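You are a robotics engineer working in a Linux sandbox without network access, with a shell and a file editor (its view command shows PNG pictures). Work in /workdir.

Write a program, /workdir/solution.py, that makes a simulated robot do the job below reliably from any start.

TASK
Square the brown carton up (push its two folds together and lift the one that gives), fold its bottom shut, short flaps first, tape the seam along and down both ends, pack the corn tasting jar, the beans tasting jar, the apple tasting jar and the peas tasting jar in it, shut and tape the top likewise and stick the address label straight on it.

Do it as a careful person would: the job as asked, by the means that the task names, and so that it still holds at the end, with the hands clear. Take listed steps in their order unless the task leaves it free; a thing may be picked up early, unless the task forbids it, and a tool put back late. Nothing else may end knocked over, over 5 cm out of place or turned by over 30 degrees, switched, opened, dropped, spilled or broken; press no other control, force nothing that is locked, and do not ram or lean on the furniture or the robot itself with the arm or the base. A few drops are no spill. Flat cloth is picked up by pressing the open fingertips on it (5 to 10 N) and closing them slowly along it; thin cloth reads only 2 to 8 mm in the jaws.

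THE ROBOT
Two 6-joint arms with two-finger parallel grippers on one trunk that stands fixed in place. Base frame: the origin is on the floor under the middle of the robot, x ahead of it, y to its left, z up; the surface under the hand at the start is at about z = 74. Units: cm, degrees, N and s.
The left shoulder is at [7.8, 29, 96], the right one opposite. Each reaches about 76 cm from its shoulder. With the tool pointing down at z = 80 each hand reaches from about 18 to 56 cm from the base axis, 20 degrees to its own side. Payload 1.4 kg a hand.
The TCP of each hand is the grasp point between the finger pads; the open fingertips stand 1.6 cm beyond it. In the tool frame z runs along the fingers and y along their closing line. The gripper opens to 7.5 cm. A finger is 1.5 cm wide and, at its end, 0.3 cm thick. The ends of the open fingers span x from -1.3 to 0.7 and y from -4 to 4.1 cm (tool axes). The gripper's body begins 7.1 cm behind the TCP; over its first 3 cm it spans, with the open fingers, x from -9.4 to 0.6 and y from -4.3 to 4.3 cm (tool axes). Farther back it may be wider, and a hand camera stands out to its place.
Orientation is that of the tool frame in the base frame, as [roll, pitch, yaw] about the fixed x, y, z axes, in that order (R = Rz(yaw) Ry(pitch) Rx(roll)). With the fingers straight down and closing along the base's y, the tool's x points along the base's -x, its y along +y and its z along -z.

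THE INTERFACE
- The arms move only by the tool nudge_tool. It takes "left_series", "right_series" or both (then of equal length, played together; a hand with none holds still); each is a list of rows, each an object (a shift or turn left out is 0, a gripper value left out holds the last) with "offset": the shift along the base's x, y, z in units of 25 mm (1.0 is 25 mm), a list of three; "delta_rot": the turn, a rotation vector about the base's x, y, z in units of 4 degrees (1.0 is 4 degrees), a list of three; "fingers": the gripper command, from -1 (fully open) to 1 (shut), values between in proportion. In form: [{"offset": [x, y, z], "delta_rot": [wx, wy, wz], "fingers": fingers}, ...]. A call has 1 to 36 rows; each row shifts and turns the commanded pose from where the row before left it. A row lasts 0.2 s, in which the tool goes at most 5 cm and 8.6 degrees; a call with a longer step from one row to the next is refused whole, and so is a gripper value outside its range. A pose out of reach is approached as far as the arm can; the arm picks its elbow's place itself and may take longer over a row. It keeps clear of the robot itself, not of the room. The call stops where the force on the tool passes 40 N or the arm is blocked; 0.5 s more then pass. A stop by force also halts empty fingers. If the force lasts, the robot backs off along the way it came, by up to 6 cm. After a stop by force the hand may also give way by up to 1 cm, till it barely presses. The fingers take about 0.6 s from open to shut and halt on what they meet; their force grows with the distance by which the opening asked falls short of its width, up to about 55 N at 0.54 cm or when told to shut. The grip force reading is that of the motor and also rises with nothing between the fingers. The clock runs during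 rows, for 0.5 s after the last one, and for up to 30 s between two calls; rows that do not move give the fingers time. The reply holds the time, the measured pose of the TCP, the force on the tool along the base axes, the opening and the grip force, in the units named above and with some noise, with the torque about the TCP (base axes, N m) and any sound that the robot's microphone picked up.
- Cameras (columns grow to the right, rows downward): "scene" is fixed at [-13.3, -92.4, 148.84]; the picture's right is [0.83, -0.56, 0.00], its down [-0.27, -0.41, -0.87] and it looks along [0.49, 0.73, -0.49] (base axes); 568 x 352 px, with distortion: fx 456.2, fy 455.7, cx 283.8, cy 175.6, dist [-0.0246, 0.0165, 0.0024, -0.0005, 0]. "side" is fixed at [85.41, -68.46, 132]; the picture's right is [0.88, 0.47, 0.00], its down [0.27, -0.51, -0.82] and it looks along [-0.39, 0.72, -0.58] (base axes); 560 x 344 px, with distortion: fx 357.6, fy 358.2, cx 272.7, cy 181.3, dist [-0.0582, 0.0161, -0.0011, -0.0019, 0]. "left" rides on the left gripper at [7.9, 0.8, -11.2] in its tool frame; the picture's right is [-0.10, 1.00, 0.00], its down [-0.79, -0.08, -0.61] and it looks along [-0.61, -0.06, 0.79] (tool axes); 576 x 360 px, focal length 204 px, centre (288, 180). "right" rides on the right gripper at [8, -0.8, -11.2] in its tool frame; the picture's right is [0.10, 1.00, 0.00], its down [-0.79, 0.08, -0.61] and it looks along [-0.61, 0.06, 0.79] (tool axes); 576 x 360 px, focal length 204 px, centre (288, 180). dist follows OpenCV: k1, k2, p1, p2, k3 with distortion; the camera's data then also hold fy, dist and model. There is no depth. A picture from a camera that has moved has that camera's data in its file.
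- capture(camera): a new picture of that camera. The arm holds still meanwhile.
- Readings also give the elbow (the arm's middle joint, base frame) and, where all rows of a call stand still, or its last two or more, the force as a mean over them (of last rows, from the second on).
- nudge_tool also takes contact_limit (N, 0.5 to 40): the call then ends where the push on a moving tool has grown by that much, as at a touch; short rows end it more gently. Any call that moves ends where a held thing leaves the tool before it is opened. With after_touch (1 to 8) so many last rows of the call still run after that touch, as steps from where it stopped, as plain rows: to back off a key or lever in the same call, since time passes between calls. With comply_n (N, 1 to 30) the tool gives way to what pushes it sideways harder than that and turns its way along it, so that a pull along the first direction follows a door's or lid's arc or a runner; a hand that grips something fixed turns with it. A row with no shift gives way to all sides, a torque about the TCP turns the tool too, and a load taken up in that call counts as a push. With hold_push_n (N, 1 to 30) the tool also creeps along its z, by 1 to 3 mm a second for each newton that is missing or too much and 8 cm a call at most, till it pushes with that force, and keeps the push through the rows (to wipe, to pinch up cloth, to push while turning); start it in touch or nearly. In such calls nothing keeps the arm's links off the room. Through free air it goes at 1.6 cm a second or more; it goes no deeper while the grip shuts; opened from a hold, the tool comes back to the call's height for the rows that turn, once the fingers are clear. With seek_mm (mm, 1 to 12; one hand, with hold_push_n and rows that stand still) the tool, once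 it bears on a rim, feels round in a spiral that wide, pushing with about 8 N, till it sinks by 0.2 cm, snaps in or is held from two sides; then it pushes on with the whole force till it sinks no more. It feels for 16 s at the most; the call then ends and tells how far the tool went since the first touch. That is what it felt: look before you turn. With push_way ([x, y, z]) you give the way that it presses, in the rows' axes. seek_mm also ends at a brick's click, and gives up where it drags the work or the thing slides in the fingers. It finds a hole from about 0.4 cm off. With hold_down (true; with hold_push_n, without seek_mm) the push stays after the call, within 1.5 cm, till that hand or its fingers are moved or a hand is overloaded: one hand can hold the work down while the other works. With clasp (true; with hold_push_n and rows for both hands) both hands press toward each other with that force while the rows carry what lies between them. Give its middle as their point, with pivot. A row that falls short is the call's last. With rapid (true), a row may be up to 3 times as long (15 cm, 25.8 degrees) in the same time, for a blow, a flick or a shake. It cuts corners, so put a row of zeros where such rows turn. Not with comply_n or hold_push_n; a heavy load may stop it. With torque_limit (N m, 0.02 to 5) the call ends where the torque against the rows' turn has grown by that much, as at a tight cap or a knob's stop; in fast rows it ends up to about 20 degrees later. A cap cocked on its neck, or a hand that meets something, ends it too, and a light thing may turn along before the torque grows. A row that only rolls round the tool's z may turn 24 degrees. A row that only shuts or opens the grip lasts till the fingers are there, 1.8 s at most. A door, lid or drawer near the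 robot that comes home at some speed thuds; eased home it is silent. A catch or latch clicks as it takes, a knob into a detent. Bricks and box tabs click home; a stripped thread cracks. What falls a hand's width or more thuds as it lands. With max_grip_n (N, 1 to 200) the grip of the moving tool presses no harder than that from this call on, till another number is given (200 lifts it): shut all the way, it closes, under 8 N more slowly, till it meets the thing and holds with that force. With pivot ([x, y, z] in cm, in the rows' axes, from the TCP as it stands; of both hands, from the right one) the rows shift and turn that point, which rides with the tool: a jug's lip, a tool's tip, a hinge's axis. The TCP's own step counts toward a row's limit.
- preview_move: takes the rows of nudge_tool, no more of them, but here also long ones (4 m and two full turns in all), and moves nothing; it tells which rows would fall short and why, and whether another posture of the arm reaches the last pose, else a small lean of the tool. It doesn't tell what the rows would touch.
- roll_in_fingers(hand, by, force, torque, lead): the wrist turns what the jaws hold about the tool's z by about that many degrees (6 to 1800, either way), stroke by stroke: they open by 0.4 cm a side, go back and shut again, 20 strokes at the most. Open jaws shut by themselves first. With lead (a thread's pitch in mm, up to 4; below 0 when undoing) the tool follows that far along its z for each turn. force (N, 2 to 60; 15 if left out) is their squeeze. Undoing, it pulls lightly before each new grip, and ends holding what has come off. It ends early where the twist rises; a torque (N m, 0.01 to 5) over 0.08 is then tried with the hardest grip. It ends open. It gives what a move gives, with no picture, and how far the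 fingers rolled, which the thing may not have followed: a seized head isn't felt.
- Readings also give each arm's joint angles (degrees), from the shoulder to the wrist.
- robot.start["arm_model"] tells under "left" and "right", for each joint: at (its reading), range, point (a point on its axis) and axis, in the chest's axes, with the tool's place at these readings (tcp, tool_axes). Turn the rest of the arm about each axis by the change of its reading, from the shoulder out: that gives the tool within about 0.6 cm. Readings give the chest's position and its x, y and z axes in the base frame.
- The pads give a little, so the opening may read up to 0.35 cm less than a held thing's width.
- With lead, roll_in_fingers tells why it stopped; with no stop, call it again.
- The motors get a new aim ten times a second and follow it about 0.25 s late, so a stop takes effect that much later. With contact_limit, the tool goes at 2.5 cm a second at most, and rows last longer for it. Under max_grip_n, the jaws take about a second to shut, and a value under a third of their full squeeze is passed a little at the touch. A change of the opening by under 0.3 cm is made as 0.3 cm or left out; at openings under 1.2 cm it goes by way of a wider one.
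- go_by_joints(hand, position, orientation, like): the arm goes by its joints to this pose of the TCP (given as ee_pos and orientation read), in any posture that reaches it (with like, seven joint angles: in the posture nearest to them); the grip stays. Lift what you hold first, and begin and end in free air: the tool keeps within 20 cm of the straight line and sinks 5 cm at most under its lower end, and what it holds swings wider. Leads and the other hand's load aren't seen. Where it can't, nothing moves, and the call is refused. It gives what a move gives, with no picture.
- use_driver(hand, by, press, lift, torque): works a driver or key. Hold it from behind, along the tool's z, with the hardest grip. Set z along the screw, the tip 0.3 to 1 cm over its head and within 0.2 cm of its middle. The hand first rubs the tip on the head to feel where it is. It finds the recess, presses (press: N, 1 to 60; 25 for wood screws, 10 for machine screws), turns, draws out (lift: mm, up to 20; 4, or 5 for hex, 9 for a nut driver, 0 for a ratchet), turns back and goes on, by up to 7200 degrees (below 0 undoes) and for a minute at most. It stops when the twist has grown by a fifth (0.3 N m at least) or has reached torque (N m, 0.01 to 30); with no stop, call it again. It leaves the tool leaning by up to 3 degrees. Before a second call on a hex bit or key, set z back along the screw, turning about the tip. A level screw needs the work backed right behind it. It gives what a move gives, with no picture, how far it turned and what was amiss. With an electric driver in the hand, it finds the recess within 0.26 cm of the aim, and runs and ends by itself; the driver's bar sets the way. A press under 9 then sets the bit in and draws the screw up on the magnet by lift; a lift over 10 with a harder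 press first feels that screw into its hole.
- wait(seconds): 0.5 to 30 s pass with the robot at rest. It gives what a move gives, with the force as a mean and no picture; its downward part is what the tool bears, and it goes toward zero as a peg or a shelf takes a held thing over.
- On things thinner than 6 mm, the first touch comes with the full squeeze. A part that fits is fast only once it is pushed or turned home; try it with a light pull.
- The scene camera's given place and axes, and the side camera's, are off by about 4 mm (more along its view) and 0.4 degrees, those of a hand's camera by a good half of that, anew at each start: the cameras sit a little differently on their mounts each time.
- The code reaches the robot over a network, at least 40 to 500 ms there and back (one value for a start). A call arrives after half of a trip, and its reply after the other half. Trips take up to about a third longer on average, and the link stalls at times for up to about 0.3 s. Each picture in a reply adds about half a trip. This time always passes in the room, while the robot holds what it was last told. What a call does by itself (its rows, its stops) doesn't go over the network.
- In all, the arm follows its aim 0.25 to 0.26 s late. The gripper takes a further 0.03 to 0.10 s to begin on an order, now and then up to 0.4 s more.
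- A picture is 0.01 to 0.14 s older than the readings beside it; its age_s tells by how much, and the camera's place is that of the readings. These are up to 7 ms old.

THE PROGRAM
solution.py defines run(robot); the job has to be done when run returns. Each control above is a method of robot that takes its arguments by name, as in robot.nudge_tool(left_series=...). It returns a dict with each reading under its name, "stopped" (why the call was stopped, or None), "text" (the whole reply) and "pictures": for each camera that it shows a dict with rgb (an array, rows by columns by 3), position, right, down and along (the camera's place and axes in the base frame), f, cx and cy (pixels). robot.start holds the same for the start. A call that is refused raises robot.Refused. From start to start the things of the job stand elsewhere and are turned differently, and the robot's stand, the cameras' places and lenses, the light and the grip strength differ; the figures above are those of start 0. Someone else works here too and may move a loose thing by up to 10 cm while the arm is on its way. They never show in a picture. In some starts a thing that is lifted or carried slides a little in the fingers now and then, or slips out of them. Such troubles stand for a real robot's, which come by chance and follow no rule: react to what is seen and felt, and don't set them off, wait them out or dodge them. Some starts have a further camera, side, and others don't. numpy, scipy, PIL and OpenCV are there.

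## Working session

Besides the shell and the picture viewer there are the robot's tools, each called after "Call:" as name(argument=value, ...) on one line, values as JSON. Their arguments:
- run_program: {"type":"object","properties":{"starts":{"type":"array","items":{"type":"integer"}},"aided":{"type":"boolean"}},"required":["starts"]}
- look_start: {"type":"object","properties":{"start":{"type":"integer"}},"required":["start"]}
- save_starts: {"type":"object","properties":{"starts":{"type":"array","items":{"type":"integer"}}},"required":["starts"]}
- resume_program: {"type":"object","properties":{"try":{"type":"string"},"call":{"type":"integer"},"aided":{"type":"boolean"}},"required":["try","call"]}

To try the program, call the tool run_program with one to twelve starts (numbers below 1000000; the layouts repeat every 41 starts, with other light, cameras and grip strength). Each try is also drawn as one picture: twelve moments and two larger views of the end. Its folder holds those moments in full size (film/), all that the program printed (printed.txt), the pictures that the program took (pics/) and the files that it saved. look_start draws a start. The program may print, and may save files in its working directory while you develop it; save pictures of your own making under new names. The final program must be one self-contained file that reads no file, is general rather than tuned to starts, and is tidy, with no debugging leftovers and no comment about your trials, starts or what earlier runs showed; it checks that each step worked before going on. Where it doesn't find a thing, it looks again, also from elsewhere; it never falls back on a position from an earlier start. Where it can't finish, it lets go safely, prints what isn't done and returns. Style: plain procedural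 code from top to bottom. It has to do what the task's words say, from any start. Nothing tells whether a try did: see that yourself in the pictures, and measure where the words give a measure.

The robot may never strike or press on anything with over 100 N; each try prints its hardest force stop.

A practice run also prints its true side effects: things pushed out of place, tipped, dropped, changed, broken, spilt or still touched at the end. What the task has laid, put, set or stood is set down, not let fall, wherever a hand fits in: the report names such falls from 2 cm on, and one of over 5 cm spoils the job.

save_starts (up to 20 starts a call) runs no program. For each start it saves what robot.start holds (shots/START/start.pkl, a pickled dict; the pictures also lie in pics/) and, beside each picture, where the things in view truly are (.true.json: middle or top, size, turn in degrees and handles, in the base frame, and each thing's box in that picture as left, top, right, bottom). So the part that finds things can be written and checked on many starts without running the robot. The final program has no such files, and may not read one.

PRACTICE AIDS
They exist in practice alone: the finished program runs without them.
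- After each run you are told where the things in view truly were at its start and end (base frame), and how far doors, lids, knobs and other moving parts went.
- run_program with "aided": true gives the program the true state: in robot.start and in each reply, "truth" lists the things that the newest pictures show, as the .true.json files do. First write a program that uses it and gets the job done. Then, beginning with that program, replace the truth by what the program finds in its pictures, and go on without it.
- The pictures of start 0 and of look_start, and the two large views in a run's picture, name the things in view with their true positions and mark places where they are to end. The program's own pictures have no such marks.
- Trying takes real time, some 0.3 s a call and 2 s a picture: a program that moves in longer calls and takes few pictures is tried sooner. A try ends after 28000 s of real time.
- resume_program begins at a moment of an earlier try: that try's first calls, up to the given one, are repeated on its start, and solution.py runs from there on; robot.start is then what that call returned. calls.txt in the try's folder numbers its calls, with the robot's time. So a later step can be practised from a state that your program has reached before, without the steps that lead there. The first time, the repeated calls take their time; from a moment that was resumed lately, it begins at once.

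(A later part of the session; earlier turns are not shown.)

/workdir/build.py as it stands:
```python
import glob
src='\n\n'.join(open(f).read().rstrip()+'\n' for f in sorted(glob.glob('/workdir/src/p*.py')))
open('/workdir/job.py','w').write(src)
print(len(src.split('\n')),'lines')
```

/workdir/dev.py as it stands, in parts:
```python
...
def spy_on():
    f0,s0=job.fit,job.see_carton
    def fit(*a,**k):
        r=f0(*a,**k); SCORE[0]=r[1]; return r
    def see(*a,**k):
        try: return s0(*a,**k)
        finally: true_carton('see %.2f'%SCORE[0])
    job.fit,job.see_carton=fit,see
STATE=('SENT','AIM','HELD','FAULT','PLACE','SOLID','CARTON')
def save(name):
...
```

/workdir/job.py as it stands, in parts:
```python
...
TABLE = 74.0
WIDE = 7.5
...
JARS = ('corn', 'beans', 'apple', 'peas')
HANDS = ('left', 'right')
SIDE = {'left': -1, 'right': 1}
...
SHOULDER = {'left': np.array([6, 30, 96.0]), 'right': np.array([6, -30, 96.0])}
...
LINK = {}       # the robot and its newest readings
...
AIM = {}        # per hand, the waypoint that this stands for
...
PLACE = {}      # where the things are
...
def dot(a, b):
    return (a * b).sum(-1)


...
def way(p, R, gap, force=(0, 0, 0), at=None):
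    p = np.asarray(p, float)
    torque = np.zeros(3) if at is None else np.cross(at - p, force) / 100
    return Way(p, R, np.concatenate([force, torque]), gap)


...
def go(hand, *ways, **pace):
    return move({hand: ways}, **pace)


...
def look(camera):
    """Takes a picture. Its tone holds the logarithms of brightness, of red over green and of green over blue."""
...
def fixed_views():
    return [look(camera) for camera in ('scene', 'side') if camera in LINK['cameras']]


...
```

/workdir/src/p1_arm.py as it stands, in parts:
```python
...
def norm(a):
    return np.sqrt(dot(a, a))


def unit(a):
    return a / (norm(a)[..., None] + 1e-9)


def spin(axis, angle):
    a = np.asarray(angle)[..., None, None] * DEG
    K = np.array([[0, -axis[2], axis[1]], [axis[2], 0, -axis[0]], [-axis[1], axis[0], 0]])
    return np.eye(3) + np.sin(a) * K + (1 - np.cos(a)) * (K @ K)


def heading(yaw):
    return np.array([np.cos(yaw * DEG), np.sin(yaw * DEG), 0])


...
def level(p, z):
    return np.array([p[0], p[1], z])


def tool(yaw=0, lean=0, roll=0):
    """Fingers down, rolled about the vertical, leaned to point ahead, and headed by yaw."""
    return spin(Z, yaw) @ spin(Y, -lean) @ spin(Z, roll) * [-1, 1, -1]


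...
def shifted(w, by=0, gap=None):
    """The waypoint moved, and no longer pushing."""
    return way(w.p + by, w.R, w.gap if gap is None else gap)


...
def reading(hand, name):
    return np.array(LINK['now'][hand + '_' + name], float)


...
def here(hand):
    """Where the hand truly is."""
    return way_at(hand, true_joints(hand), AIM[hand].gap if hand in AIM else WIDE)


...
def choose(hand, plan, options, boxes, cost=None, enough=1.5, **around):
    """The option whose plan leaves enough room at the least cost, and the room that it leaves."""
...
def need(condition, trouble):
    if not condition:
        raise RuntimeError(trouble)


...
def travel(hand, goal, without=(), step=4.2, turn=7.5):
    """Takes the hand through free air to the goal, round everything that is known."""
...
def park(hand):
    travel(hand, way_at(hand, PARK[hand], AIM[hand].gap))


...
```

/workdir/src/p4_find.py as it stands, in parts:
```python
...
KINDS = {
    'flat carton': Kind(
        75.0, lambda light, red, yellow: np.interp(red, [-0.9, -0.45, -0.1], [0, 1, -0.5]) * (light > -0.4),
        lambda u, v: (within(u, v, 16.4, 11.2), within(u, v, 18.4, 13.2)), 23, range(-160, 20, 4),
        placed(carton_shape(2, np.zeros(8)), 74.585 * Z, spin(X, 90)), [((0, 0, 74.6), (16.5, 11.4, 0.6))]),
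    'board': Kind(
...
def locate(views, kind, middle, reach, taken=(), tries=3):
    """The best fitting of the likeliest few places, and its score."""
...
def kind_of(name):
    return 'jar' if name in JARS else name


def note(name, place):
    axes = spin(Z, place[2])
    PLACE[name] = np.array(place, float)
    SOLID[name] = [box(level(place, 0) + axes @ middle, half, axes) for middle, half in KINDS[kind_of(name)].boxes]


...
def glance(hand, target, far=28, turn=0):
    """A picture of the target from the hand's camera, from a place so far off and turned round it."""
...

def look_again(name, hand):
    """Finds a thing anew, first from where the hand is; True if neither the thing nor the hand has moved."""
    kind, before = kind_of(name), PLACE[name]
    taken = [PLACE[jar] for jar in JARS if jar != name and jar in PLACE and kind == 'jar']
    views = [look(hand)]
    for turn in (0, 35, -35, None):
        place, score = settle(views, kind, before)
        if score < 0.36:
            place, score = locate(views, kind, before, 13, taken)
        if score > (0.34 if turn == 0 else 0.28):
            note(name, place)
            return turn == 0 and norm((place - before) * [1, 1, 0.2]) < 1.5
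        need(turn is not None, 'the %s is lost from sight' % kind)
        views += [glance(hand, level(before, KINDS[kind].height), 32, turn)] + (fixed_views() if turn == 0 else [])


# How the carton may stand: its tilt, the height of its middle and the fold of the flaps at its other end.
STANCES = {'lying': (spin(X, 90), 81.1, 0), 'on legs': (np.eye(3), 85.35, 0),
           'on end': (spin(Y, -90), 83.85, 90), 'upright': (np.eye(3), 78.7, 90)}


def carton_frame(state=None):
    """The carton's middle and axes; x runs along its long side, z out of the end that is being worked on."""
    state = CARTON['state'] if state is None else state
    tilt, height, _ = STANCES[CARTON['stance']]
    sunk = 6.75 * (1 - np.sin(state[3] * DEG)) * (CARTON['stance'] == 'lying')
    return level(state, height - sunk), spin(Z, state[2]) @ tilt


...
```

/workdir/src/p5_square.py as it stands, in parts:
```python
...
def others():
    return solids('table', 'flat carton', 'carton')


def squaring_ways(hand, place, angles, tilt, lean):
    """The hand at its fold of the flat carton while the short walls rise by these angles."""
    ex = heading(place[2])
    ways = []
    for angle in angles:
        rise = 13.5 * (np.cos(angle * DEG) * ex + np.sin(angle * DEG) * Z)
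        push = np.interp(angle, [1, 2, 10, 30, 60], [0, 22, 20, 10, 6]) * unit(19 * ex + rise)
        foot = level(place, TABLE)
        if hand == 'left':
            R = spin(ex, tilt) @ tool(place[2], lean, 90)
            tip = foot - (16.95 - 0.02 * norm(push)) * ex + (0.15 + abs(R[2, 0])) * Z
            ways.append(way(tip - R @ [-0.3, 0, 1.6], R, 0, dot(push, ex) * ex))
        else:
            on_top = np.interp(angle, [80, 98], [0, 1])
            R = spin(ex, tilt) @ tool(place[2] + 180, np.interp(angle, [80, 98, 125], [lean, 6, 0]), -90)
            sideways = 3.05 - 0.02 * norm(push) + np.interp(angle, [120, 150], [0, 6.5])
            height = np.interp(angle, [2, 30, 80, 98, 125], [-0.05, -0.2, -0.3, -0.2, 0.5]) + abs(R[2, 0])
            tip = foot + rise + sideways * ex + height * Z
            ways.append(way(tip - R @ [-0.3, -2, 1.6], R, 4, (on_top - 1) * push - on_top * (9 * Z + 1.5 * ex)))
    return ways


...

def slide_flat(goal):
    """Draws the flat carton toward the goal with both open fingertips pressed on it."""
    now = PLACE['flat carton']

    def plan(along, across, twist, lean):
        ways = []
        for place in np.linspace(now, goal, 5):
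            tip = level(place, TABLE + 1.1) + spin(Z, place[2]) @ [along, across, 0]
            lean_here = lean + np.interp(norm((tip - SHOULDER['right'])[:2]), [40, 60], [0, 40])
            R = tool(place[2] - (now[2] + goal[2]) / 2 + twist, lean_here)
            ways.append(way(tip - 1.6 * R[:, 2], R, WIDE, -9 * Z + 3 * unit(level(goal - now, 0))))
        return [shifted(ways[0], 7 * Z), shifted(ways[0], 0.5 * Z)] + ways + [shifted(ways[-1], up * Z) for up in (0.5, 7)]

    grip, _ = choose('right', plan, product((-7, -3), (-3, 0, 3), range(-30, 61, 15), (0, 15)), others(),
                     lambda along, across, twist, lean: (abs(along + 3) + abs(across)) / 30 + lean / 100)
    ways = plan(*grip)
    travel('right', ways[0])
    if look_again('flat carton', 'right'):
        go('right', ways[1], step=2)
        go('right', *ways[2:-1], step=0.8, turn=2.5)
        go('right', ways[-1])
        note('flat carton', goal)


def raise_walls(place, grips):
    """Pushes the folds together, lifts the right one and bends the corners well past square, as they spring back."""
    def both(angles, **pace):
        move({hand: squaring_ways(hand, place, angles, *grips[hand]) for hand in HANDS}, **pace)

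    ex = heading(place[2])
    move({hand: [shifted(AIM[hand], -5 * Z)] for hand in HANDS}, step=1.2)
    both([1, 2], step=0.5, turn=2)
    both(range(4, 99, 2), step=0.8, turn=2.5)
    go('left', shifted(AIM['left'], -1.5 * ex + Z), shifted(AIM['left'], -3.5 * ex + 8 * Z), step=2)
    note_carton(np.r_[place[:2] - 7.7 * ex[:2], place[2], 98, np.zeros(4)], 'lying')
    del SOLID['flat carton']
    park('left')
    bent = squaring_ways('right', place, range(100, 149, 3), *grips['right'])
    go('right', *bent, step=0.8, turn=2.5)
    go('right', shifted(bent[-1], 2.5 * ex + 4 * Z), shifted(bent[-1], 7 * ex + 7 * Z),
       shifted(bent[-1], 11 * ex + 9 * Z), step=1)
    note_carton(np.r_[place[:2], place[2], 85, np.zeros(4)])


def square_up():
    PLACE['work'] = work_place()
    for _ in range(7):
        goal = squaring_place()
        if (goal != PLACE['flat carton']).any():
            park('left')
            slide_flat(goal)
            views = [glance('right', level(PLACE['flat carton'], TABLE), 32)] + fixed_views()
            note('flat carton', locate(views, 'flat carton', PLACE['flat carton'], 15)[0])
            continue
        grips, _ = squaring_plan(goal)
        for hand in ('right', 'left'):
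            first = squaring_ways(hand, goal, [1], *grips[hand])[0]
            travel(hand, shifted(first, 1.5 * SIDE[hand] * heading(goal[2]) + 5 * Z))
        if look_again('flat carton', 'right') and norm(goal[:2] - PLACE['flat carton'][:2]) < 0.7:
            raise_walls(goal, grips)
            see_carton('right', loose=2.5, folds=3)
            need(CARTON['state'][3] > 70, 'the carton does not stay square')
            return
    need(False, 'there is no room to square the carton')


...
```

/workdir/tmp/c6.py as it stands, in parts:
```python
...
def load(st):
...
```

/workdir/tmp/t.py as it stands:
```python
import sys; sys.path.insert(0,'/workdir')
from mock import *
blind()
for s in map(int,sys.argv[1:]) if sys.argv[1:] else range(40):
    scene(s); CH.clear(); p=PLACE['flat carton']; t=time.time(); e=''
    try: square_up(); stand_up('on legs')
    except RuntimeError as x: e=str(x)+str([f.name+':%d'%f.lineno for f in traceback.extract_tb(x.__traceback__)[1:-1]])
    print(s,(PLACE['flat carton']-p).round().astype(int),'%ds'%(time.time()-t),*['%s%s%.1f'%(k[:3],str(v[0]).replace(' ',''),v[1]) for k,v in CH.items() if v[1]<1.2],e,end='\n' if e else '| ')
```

Call:
run_program(starts=[9,36,0], aided=true)

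```text
start 9: the program ran to its end; ended at 143 s after 80 calls; force stops 0; side effects: none; picture: runs/068_start9/film.png
truly, at the start (base frame, cm): corn tasting jar middle [33.4, 30.4, 77.9], turned -100.0 degrees; brown carton inside top [35.9, -7.3, 81.1], turned -117.0 degrees; beans tasting jar middle [31.9, 21.5, 77.9], turned -100.0 degrees; apple tasting jar middle [41.9, 28.9, 77.9], turned -100.0 degrees; peas tasting jar middle [40.4, 20.1, 77.9], turned -100.0 degrees; address label middle [51.4, 14.8, 81.5], turned -93.0 degrees; brown carton left bottom flap middle [33.9, -3.1, 74.8], turned to 0.0 degrees (shut 90.0, open 0.0); brown carton front bottom flap middle [32.3, -5.4, 74.2], turned to 0.0 degrees (shut 90.0, open 0.0); brown carton left wall middle [40.7, -6.6, 74.8], turned to 2.0 degrees (shut 90.0, open 0.0); brown carton back bottom flap middle [26.1, -17.4, 75.0], turned to 0.0 degrees (shut 90.0, open 0.0); brown carton right bottom flap middle [25.2, -20.1, 74.4], turned to -0.0 degrees (shut 90.0, open 0.0); brown carton back wall middle [33.3, -21.1, 75.0], turned to 178.0 degrees (shut 90.0, open 0.0); tasting jar board middle [36.9, 25.2, 74.4], turned -100.0 degrees; brown carton left top flap middle [47.4, -10.1, 74.8], turned to 0.0 degrees (shut 90.0, open 0.0); brown carton front top flap middle [46.5, -12.7, 74.2], turned to 0.0 degrees (shut 90.0, open 0.0); brown carton right wall middle [32.0, -23.6, 74.4], turned to 2.0 degrees (shut 90.0, open 0.0)
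truly, at the end (base frame, cm): corn tasting jar middle [33.4, 30.4, 77.9], turned -100.0 degrees; brown carton inside top [39.8, 1.0, 81.1], turned -116.0 degrees; beans tasting jar middle [31.9, 21.5, 77.9], turned -100.0 degrees; apple tasting jar middle [41.9, 28.9, 77.9], turned -100.0 degrees; peas tasting jar middle [40.4, 20.1, 77.9], turned -100.0 degrees; address label middle [51.4, 14.8, 81.5], turned -93.0 degrees; tasting jar board middle [36.9, 25.2, 74.4], turned -100.0 degrees; brown carton back wall middle [37.4, -12.8, 75.0], turned to 178.0 degrees (shut 90.0, open 0.0); brown carton back bottom flap middle [30.2, -9.3, 75.0], turned to 0.3 degrees (shut 90.0, open 0.0); brown carton right wall middle [36.2, -15.4, 74.4], turned to 2.0 degrees (shut 90.0, open 0.0); brown carton right bottom flap middle [29.4, -12.0, 74.4], turned to 0.1 degrees (shut 90.0, open 0.0); brown carton back top flap middle [44.6, -16.4, 75.0], turned to 0.3 degrees (shut 90.0, open 0.0); brown carton right top flap middle [43.1, -18.7, 74.4], turned to 0.2 degrees (shut 90.0, open 0.0); brown carton front bottom flap middle [36.1, 2.8, 74.2], turned to 0.2 degrees (shut 90.0, open 0.0); brown carton left wall middle [44.5, 1.8, 74.8], turned to 2.0 degrees (shut 90.0, open 0.0); brown carton left bottom flap middle [37.7, 5.1, 74.8], turned to 0.2 degrees (shut 90.0, open 0.0)
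truly, parts that move: brown carton left bottom flap turns from 90 (shut) to 0 (open) degrees: 0 at the start, 0 to 0.2 on the way, 0.2 at the end; brown carton front bottom flap turns from 90 (shut) to 0 (open) degrees: 0 at the start, 0 to 0.2 on the way, 0.2 at the end; brown carton left wall turns from 90 (shut) to 0 (open) degrees: 2 at the start, 2 to 2.1 on the way, 2 at the end; brown carton back bottom flap turns from 90 (shut) to 0 (open) degrees: 0 at the start, 0 to 0.3 on the way, 0.3 at the end; brown carton right bottom flap turns from 90 (shut) to 0 (open) degrees: -0 at the start, -0 to 0.1 on the way, 0.1 at the end; brown carton back wall turns from 90 (shut) to 0 (open) degrees: 178 at the start, 177.9 to 178 on the way, 178 at the end; brown carton left top flap turns from 90 (shut) to 0 (open) degrees: 0 at the start, 0 to 0.3 on the way, 0.3 at the end; brown carton front top flap turns from 90 (shut) to 0 (open) degrees: 0 at the start, 0 to 0.2 on the way, 0.2 at the end
== found n46 t73
see 0.30 n61 t109 est 38.0 -10.6 y-116 s102 2 0 0 1 | true d2.4 3.8 -6.3 r0 -1 0 s2 0 0 0 0
== squared n62 t114
see 0.33 n66 t117 est 38.3 -10.8 y-115 s103 4 2 2 4 | true d2.1 4.1 -6.3 r0 -1 0 s2 0 0 0 0
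see 0.25 n79 t138 est 52.7 -0.7 y2 s111 -3 8 2 12 | true d-12.3 -6.0 -10.7 r78 51 49 s2 ? ? 0 0
== stood n80 t143

start 36: the program ran to its end; ended at 184 s after 120 calls; force stops 0; side effects: none; picture: runs/068_start36/film.png
truly, at the start (base frame, cm): brown carton middle [46.2, -9.0, 74.2], turned 15.0 degrees; corn tasting jar middle [37.4, 24.8, 77.9], turned 8.0 degrees; brown carton inside top [47.2, -12.8, 81.1], turned 15.0 degrees; beans tasting jar middle [46.4, 26.1, 77.9], turned 8.0 degrees; apple tasting jar middle [36.2, 33.3, 77.9], turned 8.0 degrees; peas tasting jar middle [45.1, 34.6, 77.9], turned 8.0 degrees; address label middle [58.7, 23.4, 81.5], turned -69.0 degrees; brown carton left top flap middle [41.6, -2.3, 74.8], turned to 0.0 degrees (shut 90.0, open 0.0); brown carton left wall middle [43.5, -9.7, 74.8], turned to 2.0 degrees (shut 90.0, open 0.0); brown carton front top flap middle [44.2, -1.2, 74.2], turned to 0.0 degrees (shut 90.0, open 0.0); tasting jar board middle [41.3, 29.7, 74.4], turned 8.0 degrees; brown carton left bottom flap middle [45.5, -17.0, 74.8], turned to 0.0 degrees (shut 90.0, open 0.0); brown carton front bottom flap middle [48.2, -16.7, 74.2], turned to 0.0 degrees (shut 90.0, open 0.0); brown carton back top flap middle [57.2, 2.2, 75.0], turned to 0.0 degrees (shut 90.0, open 0.0); brown carton back wall middle [59.3, -5.6, 75.0], turned to 178.0 degrees (shut 90.0, open 0.0); label feeder middle [61.8, 24.6, 77.7], turned -69.0 degrees
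truly, at the end (base frame, cm): brown carton middle [40.6, 0.3, 74.2], turned 0.0 degrees; corn tasting jar middle [37.4, 24.8, 77.9], turned 8.0 degrees; brown carton inside top [40.7, -3.6, 81.1], turned 0.0 degrees; beans tasting jar middle [46.4, 26.1, 77.9], turned 8.0 degrees; apple tasting jar middle [36.2, 33.3, 77.9], turned 8.0 degrees; peas tasting jar middle [45.1, 34.6, 77.9], turned 8.0 degrees; address label middle [58.7, 23.4, 81.5], turned -69.0 degrees; brown carton left bottom flap middle [37.9, -7.3, 74.8], turned to 0.3 degrees (shut 90.0, open 0.0); brown carton front bottom flap middle [40.7, -7.7, 74.2], turned to 0.0 degrees (shut 90.0, open 0.0); brown carton left wall middle [37.9, 0.3, 74.8], turned to 2.0 degrees (shut 90.0, open 0.0); brown carton left top flap middle [37.8, 7.9, 74.8], turned to 0.0 degrees (shut 90.0, open 0.0); brown carton back bottom flap middle [54.2, -7.6, 75.0], turned to 0.0 degrees (shut 90.0, open 0.0); brown carton front top flap middle [40.6, 8.3, 74.2], turned to 0.0 degrees (shut 90.0, open 0.0); tasting jar board middle [41.3, 29.7, 74.4], turned 8.0 degrees; brown carton back wall middle [54.1, 0.4, 75.0], turned to 178.0 degrees (shut 90.0, open 0.0); brown carton right bottom flap middle [56.9, -7.2, 74.4], turned to -0.0 degrees (shut 90.0, open 0.0)
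truly, parts that move: brown carton left top flap turns from 90 (shut) to 0 (open) degrees: 0 at the start, 0 to 0 on the way, 0 at the end; brown carton left wall turns from 90 (shut) to 0 (open) degrees: 2 at the start, 2 to 2 on the way, 2 at the end; brown carton front top flap turns from 90 (shut) to 0 (open) degrees: 0 at the start, 0 to 0 on the way, 0 at the end; brown carton left bottom flap turns from 90 (shut) to 0 (open) degrees: 0 at the start, 0 to 0.3 on the way, 0.3 at the end; brown carton front bottom flap turns from 90 (shut) to 0 (open) degrees: 0 at the start, 0 to 0 on the way, 0 at the end; brown carton back top flap turns from 90 (shut) to 0 (open) degrees: 0 at the start, 0 to 0 on the way, 0 at the end; brown carton back wall turns from 90 (shut) to 0 (open) degrees: 178 at the start, 178 to 178 on the way, 178 at the end; brown carton back bottom flap turns from 90 (shut) to 0 (open) degrees: 0 at the start, 0 to 0 on the way, 0 at the end
== found n46 t71
FAILED squared n118 RuntimeError('there is no room to square the carton') [('need', 288)]

start 0: the program ran to its end; ended at 125 s after 109 calls; force stops 0; side effects: none; picture: runs/068_start0/film.png
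truly, at the start (base frame, cm): corn tasting jar middle [47.7, 7.6, 77.9], turned 75.0 degrees; brown carton inside top [49.9, -12.7, 81.1], turned -87.0 degrees; beans tasting jar middle [50.0, 16.2, 77.9], turned 75.0 degrees; apple tasting jar middle [39.4, 9.8, 77.9], turned 75.0 degrees; peas tasting jar middle [41.7, 18.5, 77.9], turned 75.0 degrees; address label middle [60.7, 15.8, 81.5], turned -85.0 degrees; brown carton left bottom flap middle [46.2, -10.1, 74.8], turned to 0.0 degrees (shut 90.0, open 0.0); brown carton front bottom flap middle [45.9, -12.9, 74.2], turned to 0.0 degrees (shut 90.0, open 0.0); tasting jar board middle [44.7, 13.0, 74.4], turned 75.0 degrees; brown carton left wall middle [53.8, -9.7, 74.8], turned to 2.0 degrees (shut 90.0, open 0.0); brown carton back bottom flap middle [46.5, -26.3, 75.0], turned to 0.0 degrees (shut 90.0, open 0.0); brown carton right bottom flap middle [47.0, -29.1, 74.4], turned to -0.0 degrees (shut 90.0, open 0.0); brown carton back wall middle [54.5, -26.0, 75.0], turned to 178.0 degrees (shut 90.0, open 0.0); brown carton left top flap middle [61.4, -9.4, 74.8], turned to 0.0 degrees (shut 90.0, open 0.0); brown carton right wall middle [54.6, -28.8, 74.4], turned to 2.0 degrees (shut 90.0, open 0.0); brown carton front top flap middle [61.9, -12.2, 74.2], turned to 0.0 degrees (shut 90.0, open 0.0)
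truly, at the end (base frame, cm): brown carton middle [53.9, -12.5, 74.2], turned -87.0 degrees; corn tasting jar middle [47.7, 7.6, 77.9], turned 75.0 degrees; brown carton inside top [49.9, -12.7, 81.1], turned -87.0 degrees; beans tasting jar middle [50.0, 16.2, 77.9], turned 75.0 degrees; apple tasting jar middle [39.4, 9.8, 77.9], turned 75.0 degrees; peas tasting jar middle [41.7, 18.5, 77.9], turned 75.0 degrees; address label middle [60.7, 15.8, 81.5], turned -85.0 degrees; brown carton left wall middle [53.8, -9.7, 74.8], turned to 2.0 degrees (shut 90.0, open 0.0); brown carton left bottom flap middle [46.2, -10.1, 74.8], turned to 0.0 degrees (shut 90.0, open 0.0); brown carton left top flap middle [61.4, -9.4, 74.8], turned to 0.0 degrees (shut 90.0, open 0.0); brown carton back bottom flap middle [46.5, -26.3, 75.0], turned to 0.0 degrees (shut 90.0, open 0.0); brown carton front bottom flap middle [45.9, -12.9, 74.2], turned to 0.0 degrees (shut 90.0, open 0.0); brown carton front top flap middle [61.9, -12.2, 74.2], turned to 0.0 degrees (shut 90.0, open 0.0); tasting jar board middle [44.7, 13.0, 74.4], turned 75.0 degrees; brown carton right bottom flap middle [47.0, -29.1, 74.4], turned to -0.0 degrees (shut 90.0, open 0.0); brown carton back wall middle [54.5, -26.0, 75.0], turned to 178.0 degrees (shut 90.0, open 0.0)
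truly, parts that move: brown carton left bottom flap turns from 90 (shut) to 0 (open) degrees: 0 at the start, 0 to 0 on the way, 0 at the end; brown carton front bottom flap turns from 90 (shut) to 0 (open) degrees: 0 at the start, 0 to 0 on the way, 0 at the end; brown carton left wall turns from 90 (shut) to 0 (open) degrees: 2 at the start, 2 to 2 on the way, 2 at the end; brown carton back bottom flap turns from 90 (shut) to 0 (open) degrees: 0 at the start, 0 to 0 on the way, 0 at the end; brown carton right bottom flap turns from 90 (shut) to 0 (open) degrees: -0 at the start, -0 to -0 on the way, -0 at the end; brown carton back wall turns from 90 (shut) to 0 (open) degrees: 178 at the start, 178 to 178 on the way, 178 at the end; brown carton left top flap turns from 90 (shut) to 0 (open) degrees: 0 at the start, 0 to 0 on the way, 0 at the end; brown carton right wall turns from 90 (shut) to 0 (open) degrees: 2 at the start, 2 to 2 on the way, 2 at the end
== found n46 t75
FAILED squared n107 RuntimeError('there is no room to square the carton') [('need', 288)]
```

```bash
cd /workdir && sed -n 46,56p runs/068_start9/calls.txt | cut -c1-150; sed -n 46,57p runs/068_start0/calls.txt | cut -c1-150; ls runs/068_start9/pics runs/068_start9/film | grep png | tail -32 | tr '\n' ' '; python3 - <<'E'
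import pickle,numpy as np
np.set_printoptions(precision=2,suppress=True,linewidth=170)
for s in (9,36,0):
    S=pickle.load(open('runs/068_start%d/state_found.pkl'%s,'rb'))[0]; G=pickle.load(open('tmp/g_%d.pkl'%s,'rb'))
    for h in ('left','right'): print(S['FAULT'][h]); print(G[0][h])
    print(S['PLACE']['flat carton'])
E
```

```text
46 73.7 s wait
47 75.5 s nudge_tool
48 77.9 s nudge_tool
49 78.1 s capture
50 79.9 s nudge_tool
51 84.0 s nudge_tool
52 91.9 s nudge_tool
53 95.0 s nudge_tool
54 96.8 s nudge_tool
55 99.2 s nudge_tool
56 103.2 s nudge_tool
46 75.2 s wait
47 76.2 s nudge_tool
48 78.8 s nudge_tool
49 78.9 s capture
50 80.9 s nudge_tool
51 81.1 s capture
52 81.3 s capture
53 81.5 s capture
54 82.9 s nudge_tool
55 83.0 s capture
56 83.3 s capture
57 83.5 s capture
003_left.png 006_left.png 008_left.png 011_left.png 013_left.png 016_left.png 018_left.png 020_left.png 023_left.png 025_left.png 029_right.png 031_right.png 034_right.png 036_right.png 038_right.png 041_right.png 044_right.png 046_right.png 049_right.png 051_right.png 054_scene.png 055_side.png 060_right.png 074_right.png 075_scene.png 076_side.png 080_right.png 081_scene.png 082_side.png 095_right.png 096_scene.png 097_side.png [-0.23 -0.07  0.35 -3.4  -2.07  0.81 -0.34  0.26  0.06  0.28 -0.18 -0.02 -0.62  0.88  0.33 -0.08 -0.25]
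[-0.32  0.2   0.42 -3.64 -1.95  0.75 -0.4   0.06  0.06  0.33 -0.18 -0.05 -0.59  0.68  0.45 -0.1  -0.39]
[ 0.3  -0.02  0.09  1.04  1.46  2.57 -0.01 -0.31  0.19 -0.34 -0.44  0.09  0.69  0.17  0.19  0.1   0.61]
[ 0.13 -0.07 -0.07  0.95  1.46  2.32  0.09 -0.24  0.2  -0.44 -0.46  0.06  0.62  0.16  0.06  0.11 -0.33]
[  36.25  -15.06 -117.13]
[-0.68  0.64 -0.6  -1.41 -3.53 -0.31 -0.25 -0.27  0.06  0.14 -0.16 -0.11  0.08  0.66  0.29  0.09 -0.03]
[-0.8   0.28 -0.37 -1.16 -3.57 -0.24 -0.26 -0.32  0.08  0.14 -0.23 -0.25  0.15  0.46  0.1  -0.09 -0.13]
[-0.44 -0.12 -0.18 -2.82 -1.88  0.45 -0.13 -0.24  0.11 -0.09 -0.29  0.29 -0.53 -0.54  0.24 -0.25 -0.5 ]
[-0.56  0.27 -0.34 -3.03 -1.87  0.2   0.01 -0.12  0.1  -0.16 -0.28  0.3  -0.73 -0.42  0.44 -0.04 -0.45]
[53.35 -7.4  14.55]
[ 0.18  0.61 -0.37  1.42  0.96 -2.24 -0.23 -0.15  0.15  0.25 -0.31  0.14  0.88  0.01  0.16 -0.09 -1.35]
[ 0.02  0.37 -0.28  1.61  0.97 -2.28 -0.21 -0.11  0.14  0.23 -0.29  0.07  0.88 -0.09  0.1  -0.06 -1.15]
[ 0.13  0.34 -0.5  -0.81  0.09 -0.62 -0.04 -0.03  0.09  0.02 -0.29 -0.04 -0.27  0.07  0.29  0.03  0.01]
[-0.06  0.01 -0.37 -0.8  -0.07 -0.91  0.16  0.1   0.09  0.05 -0.3  -0.08 -0.26  0.28  0.26  0.13 -0.06]
[ 54.2  -19.2  -87.35]
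```

View /workdir/tmp/m.png

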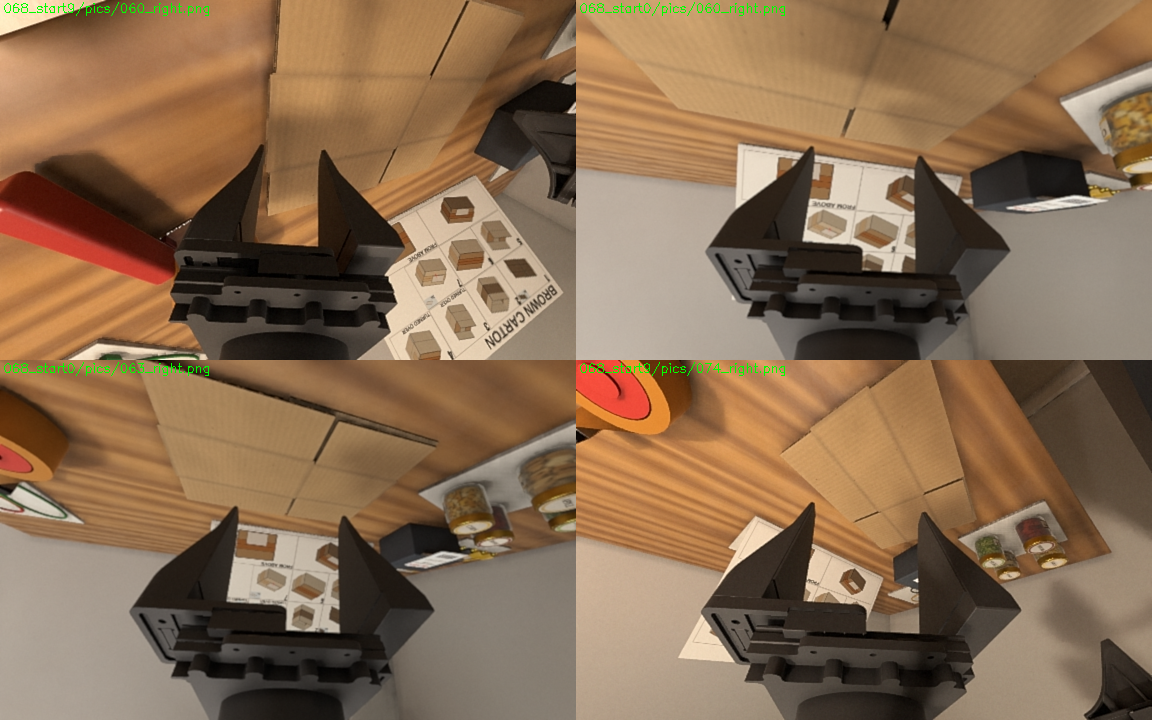

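```bash
cd /workdir && python3 - <<'E'
s=open('src/p4_find.py').read()
a=s.index("def look_again"); b=s.index("# How the carton may stand")
s=s[:a]+'''def look_again(name, hand):
    """Finds a thing anew, first from where the hand is, and returns how far it has moved."""
    kind, before = kind_of(name), PLACE[name]
    taken = [PLACE[jar] for jar in JARS if jar != name and jar in PLACE and kind == 'jar']
    views = [look(hand)] + (fixed_views() if kind == 'flat carton' else [])
    for turn in (0, 35, -35, None):
        place, score = settle(views, kind, before)
        if score < 0.36:
            place, score = locate(views, kind, before, 13, taken)
        if score > (0.34 if turn == 0 else 0.28):
            note(name, place)
            return norm((place - before) * [1, 1, 0.2])
        need(turn is not None, 'the %s is lost from sight' % kind)
        views = [glance(hand, level(before, KINDS[kind].height), 32, turn)] + (fixed_views() if turn == 0 else views)


def approach(hand, plan, moved):
    """Goes to the first waypoint of the plan till a look from there shows its thing unmoved; returns the plan."""
    for _ in range(4):
        travel(hand, plan()[0])
        if moved() < 1.5:
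            ways = plan()
            travel(hand, ways[0])
            return ways
    need(False, 'a thing does not stay where it is')


'''+s[b:]
open('src/p4_find.py','w').write(s)
s=open('src/p5_square.py').read()
s=s.replace("""            tip = foot - (16.95 - 0.02 * norm(push)) * ex + (0.15 + abs(R[2, 0])) * Z
            ways.append(way(tip - R @ [-0.3, 0, 1.6], R, 0, dot(push, ex) * ex))""","""            tip = foot - 16.9 * ex + (0.1 + abs(R[2, 0])) * Z
            ways.append(way(tip - R @ [-0.3, 0, 1.6], R, 0, 0.9 * dot(push, ex) * ex - 6 * Z))""")
s=s.replace("sideways = 3.05 - 0.02 * norm(push) +","sideways = 2.85 +").replace("[-0.05, -0.2,","[-0.15, -0.2,")
a=s.index("def slide_flat"); b=s.index("def raise_walls")
s=s[:a]+'''def sliding_ways(goal):
    """The right hand's way to draw the flat carton to the goal with both open fingertips pressed on it."""
    now = PLACE['flat carton']

    def plan(along, across, twist, lean):
        ways = []
        for place in np.linspace(now, goal, 5):
            tip = level(place, TABLE + 1) + spin(Z, place[2]) @ [along, across, 0]
            lean_here = lean + np.interp(norm((tip - SHOULDER['right'])[:2]), [40, 60], [0, 40])
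            R = tool(place[2] - (now[2] + goal[2]) / 2 + twist, lean_here)
            ways.append(way(tip - 1.6 * R[:, 2], R, WIDE, -9 * Z + 3 * unit(level(place - now, 0))))
        return [shifted(ways[0], 7 * Z), shifted(ways[0], 0.5 * Z)] + ways + [shifted(ways[-1], up * Z) for up in (0.5, 7)]

    grip, _ = choose('right', plan, product((-7, -3), (-3, 0, 3), range(-30, 61, 15), (0, 15)), others(),
                     lambda along, across, twist, lean: (abs(along + 3) + abs(across)) / 30 + lean / 100)
    return plan(*grip)


def slide_flat(goal):
    park('left')
    ways = approach('right', lambda: sliding_ways(goal), lambda: look_again('flat carton', 'right'))
    go('right', ways[1], step=2)
    go('right', *ways[2:-1], step=0.8, turn=2.5)
    go('right', ways[-1])
    views = [glance('right', level(goal, TABLE), 32)] + fixed_views()
    note('flat carton', locate(views, 'flat carton', goal, 18)[0])


'''+s[b:]
a=s.index("            park('left')\n            slide_flat"); b=s.index("            continue")
s=s[:a]+"            slide_flat(goal)\n"+s[b:]
a=s.index("        for hand in ('right', 'left'):\n            first"); b=s.index("            raise_walls(goal")
s=s[:a]+'''        ready = {hand: shifted(squaring_ways(hand, goal, [1], *grips[hand])[0], 1.5 * SIDE[hand] * heading(goal[2]) + 5 * Z)
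                 for hand in HANDS}
        for hand in ('right', 'left'):
            travel(hand, ready[hand])
        if look_again('flat carton', 'right') < 0.7:
            travel('right', ready['right'])
'''+s[b:].replace("raise_walls(goal,","raise_walls(PLACE['flat carton'],")
s=s.replace("shifted(AIM[hand], -5 * Z)","shifted(AIM[hand], -4.7 * Z)")
open('src/p5_square.py','w').write(s)
s=open('dev.py').read()
s=s.replace("    job.fit,job.see_carton=fit,see\n","""    job.fit,job.see_carton=fit,see; n0=job.send; l0=job.settle
    def trace(*a): print(LINK['robot'].n,*a,file=open('trace.txt','a'))
    def send(tracks,**k):
        r=n0(tracks,**k); f=[x.name for x in traceback.extract_stack() if x.name not in('send','go','move','both')][-1]
        trace(f,*['%s tip%s d%s F%s T%s w%.1f'%(h[0],(here(h).p+1.6*here(h).R[:,2]).round(1),(here(h).p-AIM[h].p).round(1),reading(h,'force').round().astype(int),reading(h,'wrist_torque').round(1),reading(h,'grip_width')) for h in tracks]); return r
    def settle(v,k,p):
        r=l0(v,k,p); trace('settle',k,len(v),r[0].round(1),'%.2f'%r[1]); return r
    job.send,job.settle=send,settle
""")
open('dev.py','w').write(s)
E
python3 build.py; python3 tmp/t.py 0 9 36
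```

```text
1224 lines
0 [-8 -1  2] 0s there is no room to square the carton['square_up:1191']
9 [0 0 0] 0s there is no room to square the carton['square_up:1191']
36 [-11   1 -60] 1s there is no room to square the carton['square_up:1191']
```

Call:
resume_program(try="068_start0", call=46, aided=true)

```text
start 0: the program ran to its end; ended at 159 s after 39 calls; force stops 0; side effects: gift board l was pushed out of place; picture: runs/069_start0/film.png
truly, at the start (base frame, cm): corn tasting jar middle [47.7, 7.6, 77.9], turned 75.0 degrees; brown carton inside top [49.9, -12.7, 81.1], turned -87.0 degrees; beans tasting jar middle [50.0, 16.2, 77.9], turned 75.0 degrees; apple tasting jar middle [39.4, 9.8, 77.9], turned 75.0 degrees; peas tasting jar middle [41.7, 18.5, 77.9], turned 75.0 degrees; address label middle [60.7, 15.8, 81.5], turned -85.0 degrees; brown carton left bottom flap middle [46.2, -10.1, 74.8], turned to 0.0 degrees (shut 90.0, open 0.0); brown carton front bottom flap middle [45.9, -12.9, 74.2], turned to 0.0 degrees (shut 90.0, open 0.0); tasting jar board middle [44.7, 13.0, 74.4], turned 75.0 degrees; brown carton left wall middle [53.8, -9.7, 74.8], turned to 2.0 degrees (shut 90.0, open 0.0); brown carton back bottom flap middle [46.5, -26.3, 75.0], turned to 0.0 degrees (shut 90.0, open 0.0); brown carton right bottom flap middle [47.0, -29.1, 74.4], turned to -0.0 degrees (shut 90.0, open 0.0); brown carton back wall middle [54.5, -26.0, 75.0], turned to 178.0 degrees (shut 90.0, open 0.0); brown carton left top flap middle [61.4, -9.4, 74.8], turned to 0.0 degrees (shut 90.0, open 0.0); brown carton right wall middle [54.6, -28.8, 74.4], turned to 2.0 degrees (shut 90.0, open 0.0); brown carton front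 top flap middle [61.9, -12.2, 74.2], turned to 0.0 degrees (shut 90.0, open 0.0)
truly, at the end (base frame, cm): corn tasting jar middle [48.0, 14.7, 77.9], turned 90.0 degrees; brown carton inside top [50.0, 0.6, 81.1], turned -92.0 degrees; beans tasting jar middle [48.0, 23.6, 77.9], turned 90.0 degrees; apple tasting jar middle [39.4, 14.6, 77.9], turned 90.0 degrees; peas tasting jar middle [39.4, 23.6, 77.9], turned 90.0 degrees; address label middle [60.7, 15.8, 81.5], turned -85.0 degrees; tasting jar board middle [43.7, 19.2, 74.4], turned 91.0 degrees; brown carton back bottom flap middle [45.5, -12.8, 75.0], turned to 0.3 degrees (shut 90.0, open 0.0); brown carton right bottom flap middle [45.8, -15.6, 74.4], turned to -0.0 degrees (shut 90.0, open 0.0); brown carton back wall middle [53.5, -13.0, 75.0], turned to 178.0 degrees (shut 90.0, open 0.0); brown carton right wall middle [53.4, -15.8, 74.4], turned to 2.0 degrees (shut 90.0, open 0.0); brown carton front bottom flap middle [45.9, 0.7, 74.2], turned to 0.1 degrees (shut 90.0, open 0.0); brown carton left bottom flap middle [46.4, 3.4, 74.8], turned to 0.3 degrees (shut 90.0, open 0.0); brown carton right top flap middle [61.0, -16.0, 74.4], turned to -0.0 degrees (shut 90.0, open 0.0); brown carton back top flap middle [61.5, -13.3, 75.0], turned to 0.3 degrees (shut 90.0, open 0.0); brown carton left wall middle [54.0, 3.2, 74.8], turned to 2.0 degrees (shut 90.0, open 0.0)
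truly, parts that move: brown carton left bottom flap turns from 90 (shut) to 0 (open) degrees: 0 at the start, 0 to 0.3 on the way, 0.3 at the end; brown carton front bottom flap turns from 90 (shut) to 0 (open) degrees: 0 at the start, 0 to 0.1 on the way, 0.1 at the end; brown carton left wall turns from 90 (shut) to 0 (open) degrees: 2 at the start, 2 to 2 on the way, 2 at the end; brown carton back bottom flap turns from 90 (shut) to 0 (open) degrees: 0 at the start, 0 to 0.3 on the way, 0.3 at the end; brown carton right bottom flap turns from 90 (shut) to 0 (open) degrees: -0 at the start, -0 to -0 on the way, -0 at the end; brown carton back wall turns from 90 (shut) to 0 (open) degrees: 178 at the start, 178 to 178 on the way, 178 at the end; brown carton left top flap turns from 90 (shut) to 0 (open) degrees: 0 at the start, 0 to 0 on the way, 0 at the end; brown carton right wall turns from 90 (shut) to 0 (open) degrees: 2 at the start, 2 to 2 on the way, 2 at the end
see 0.27 n64 t112 est 53.6 -13.0 y-90 s84 5 2 0 5 | true d0.1 6.8 -6.4 r1 -1 -1 s2 0 0 0 0
== squared n65 t117
see 0.27 n69 t121 est 53.4 -13.6 y-90 s79 7 3 0 8 | true d0.3 7.4 -6.3 r1 -1 -1 s2 0 0 0 0
see 0.25 n84 t154 est 41.1 5.5 y1 s87 7 2 -1 -5 | true d12.6 -11.8 -10.7 r69 68 68 s2 ? ? 0 0
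== stood n85 t158
```

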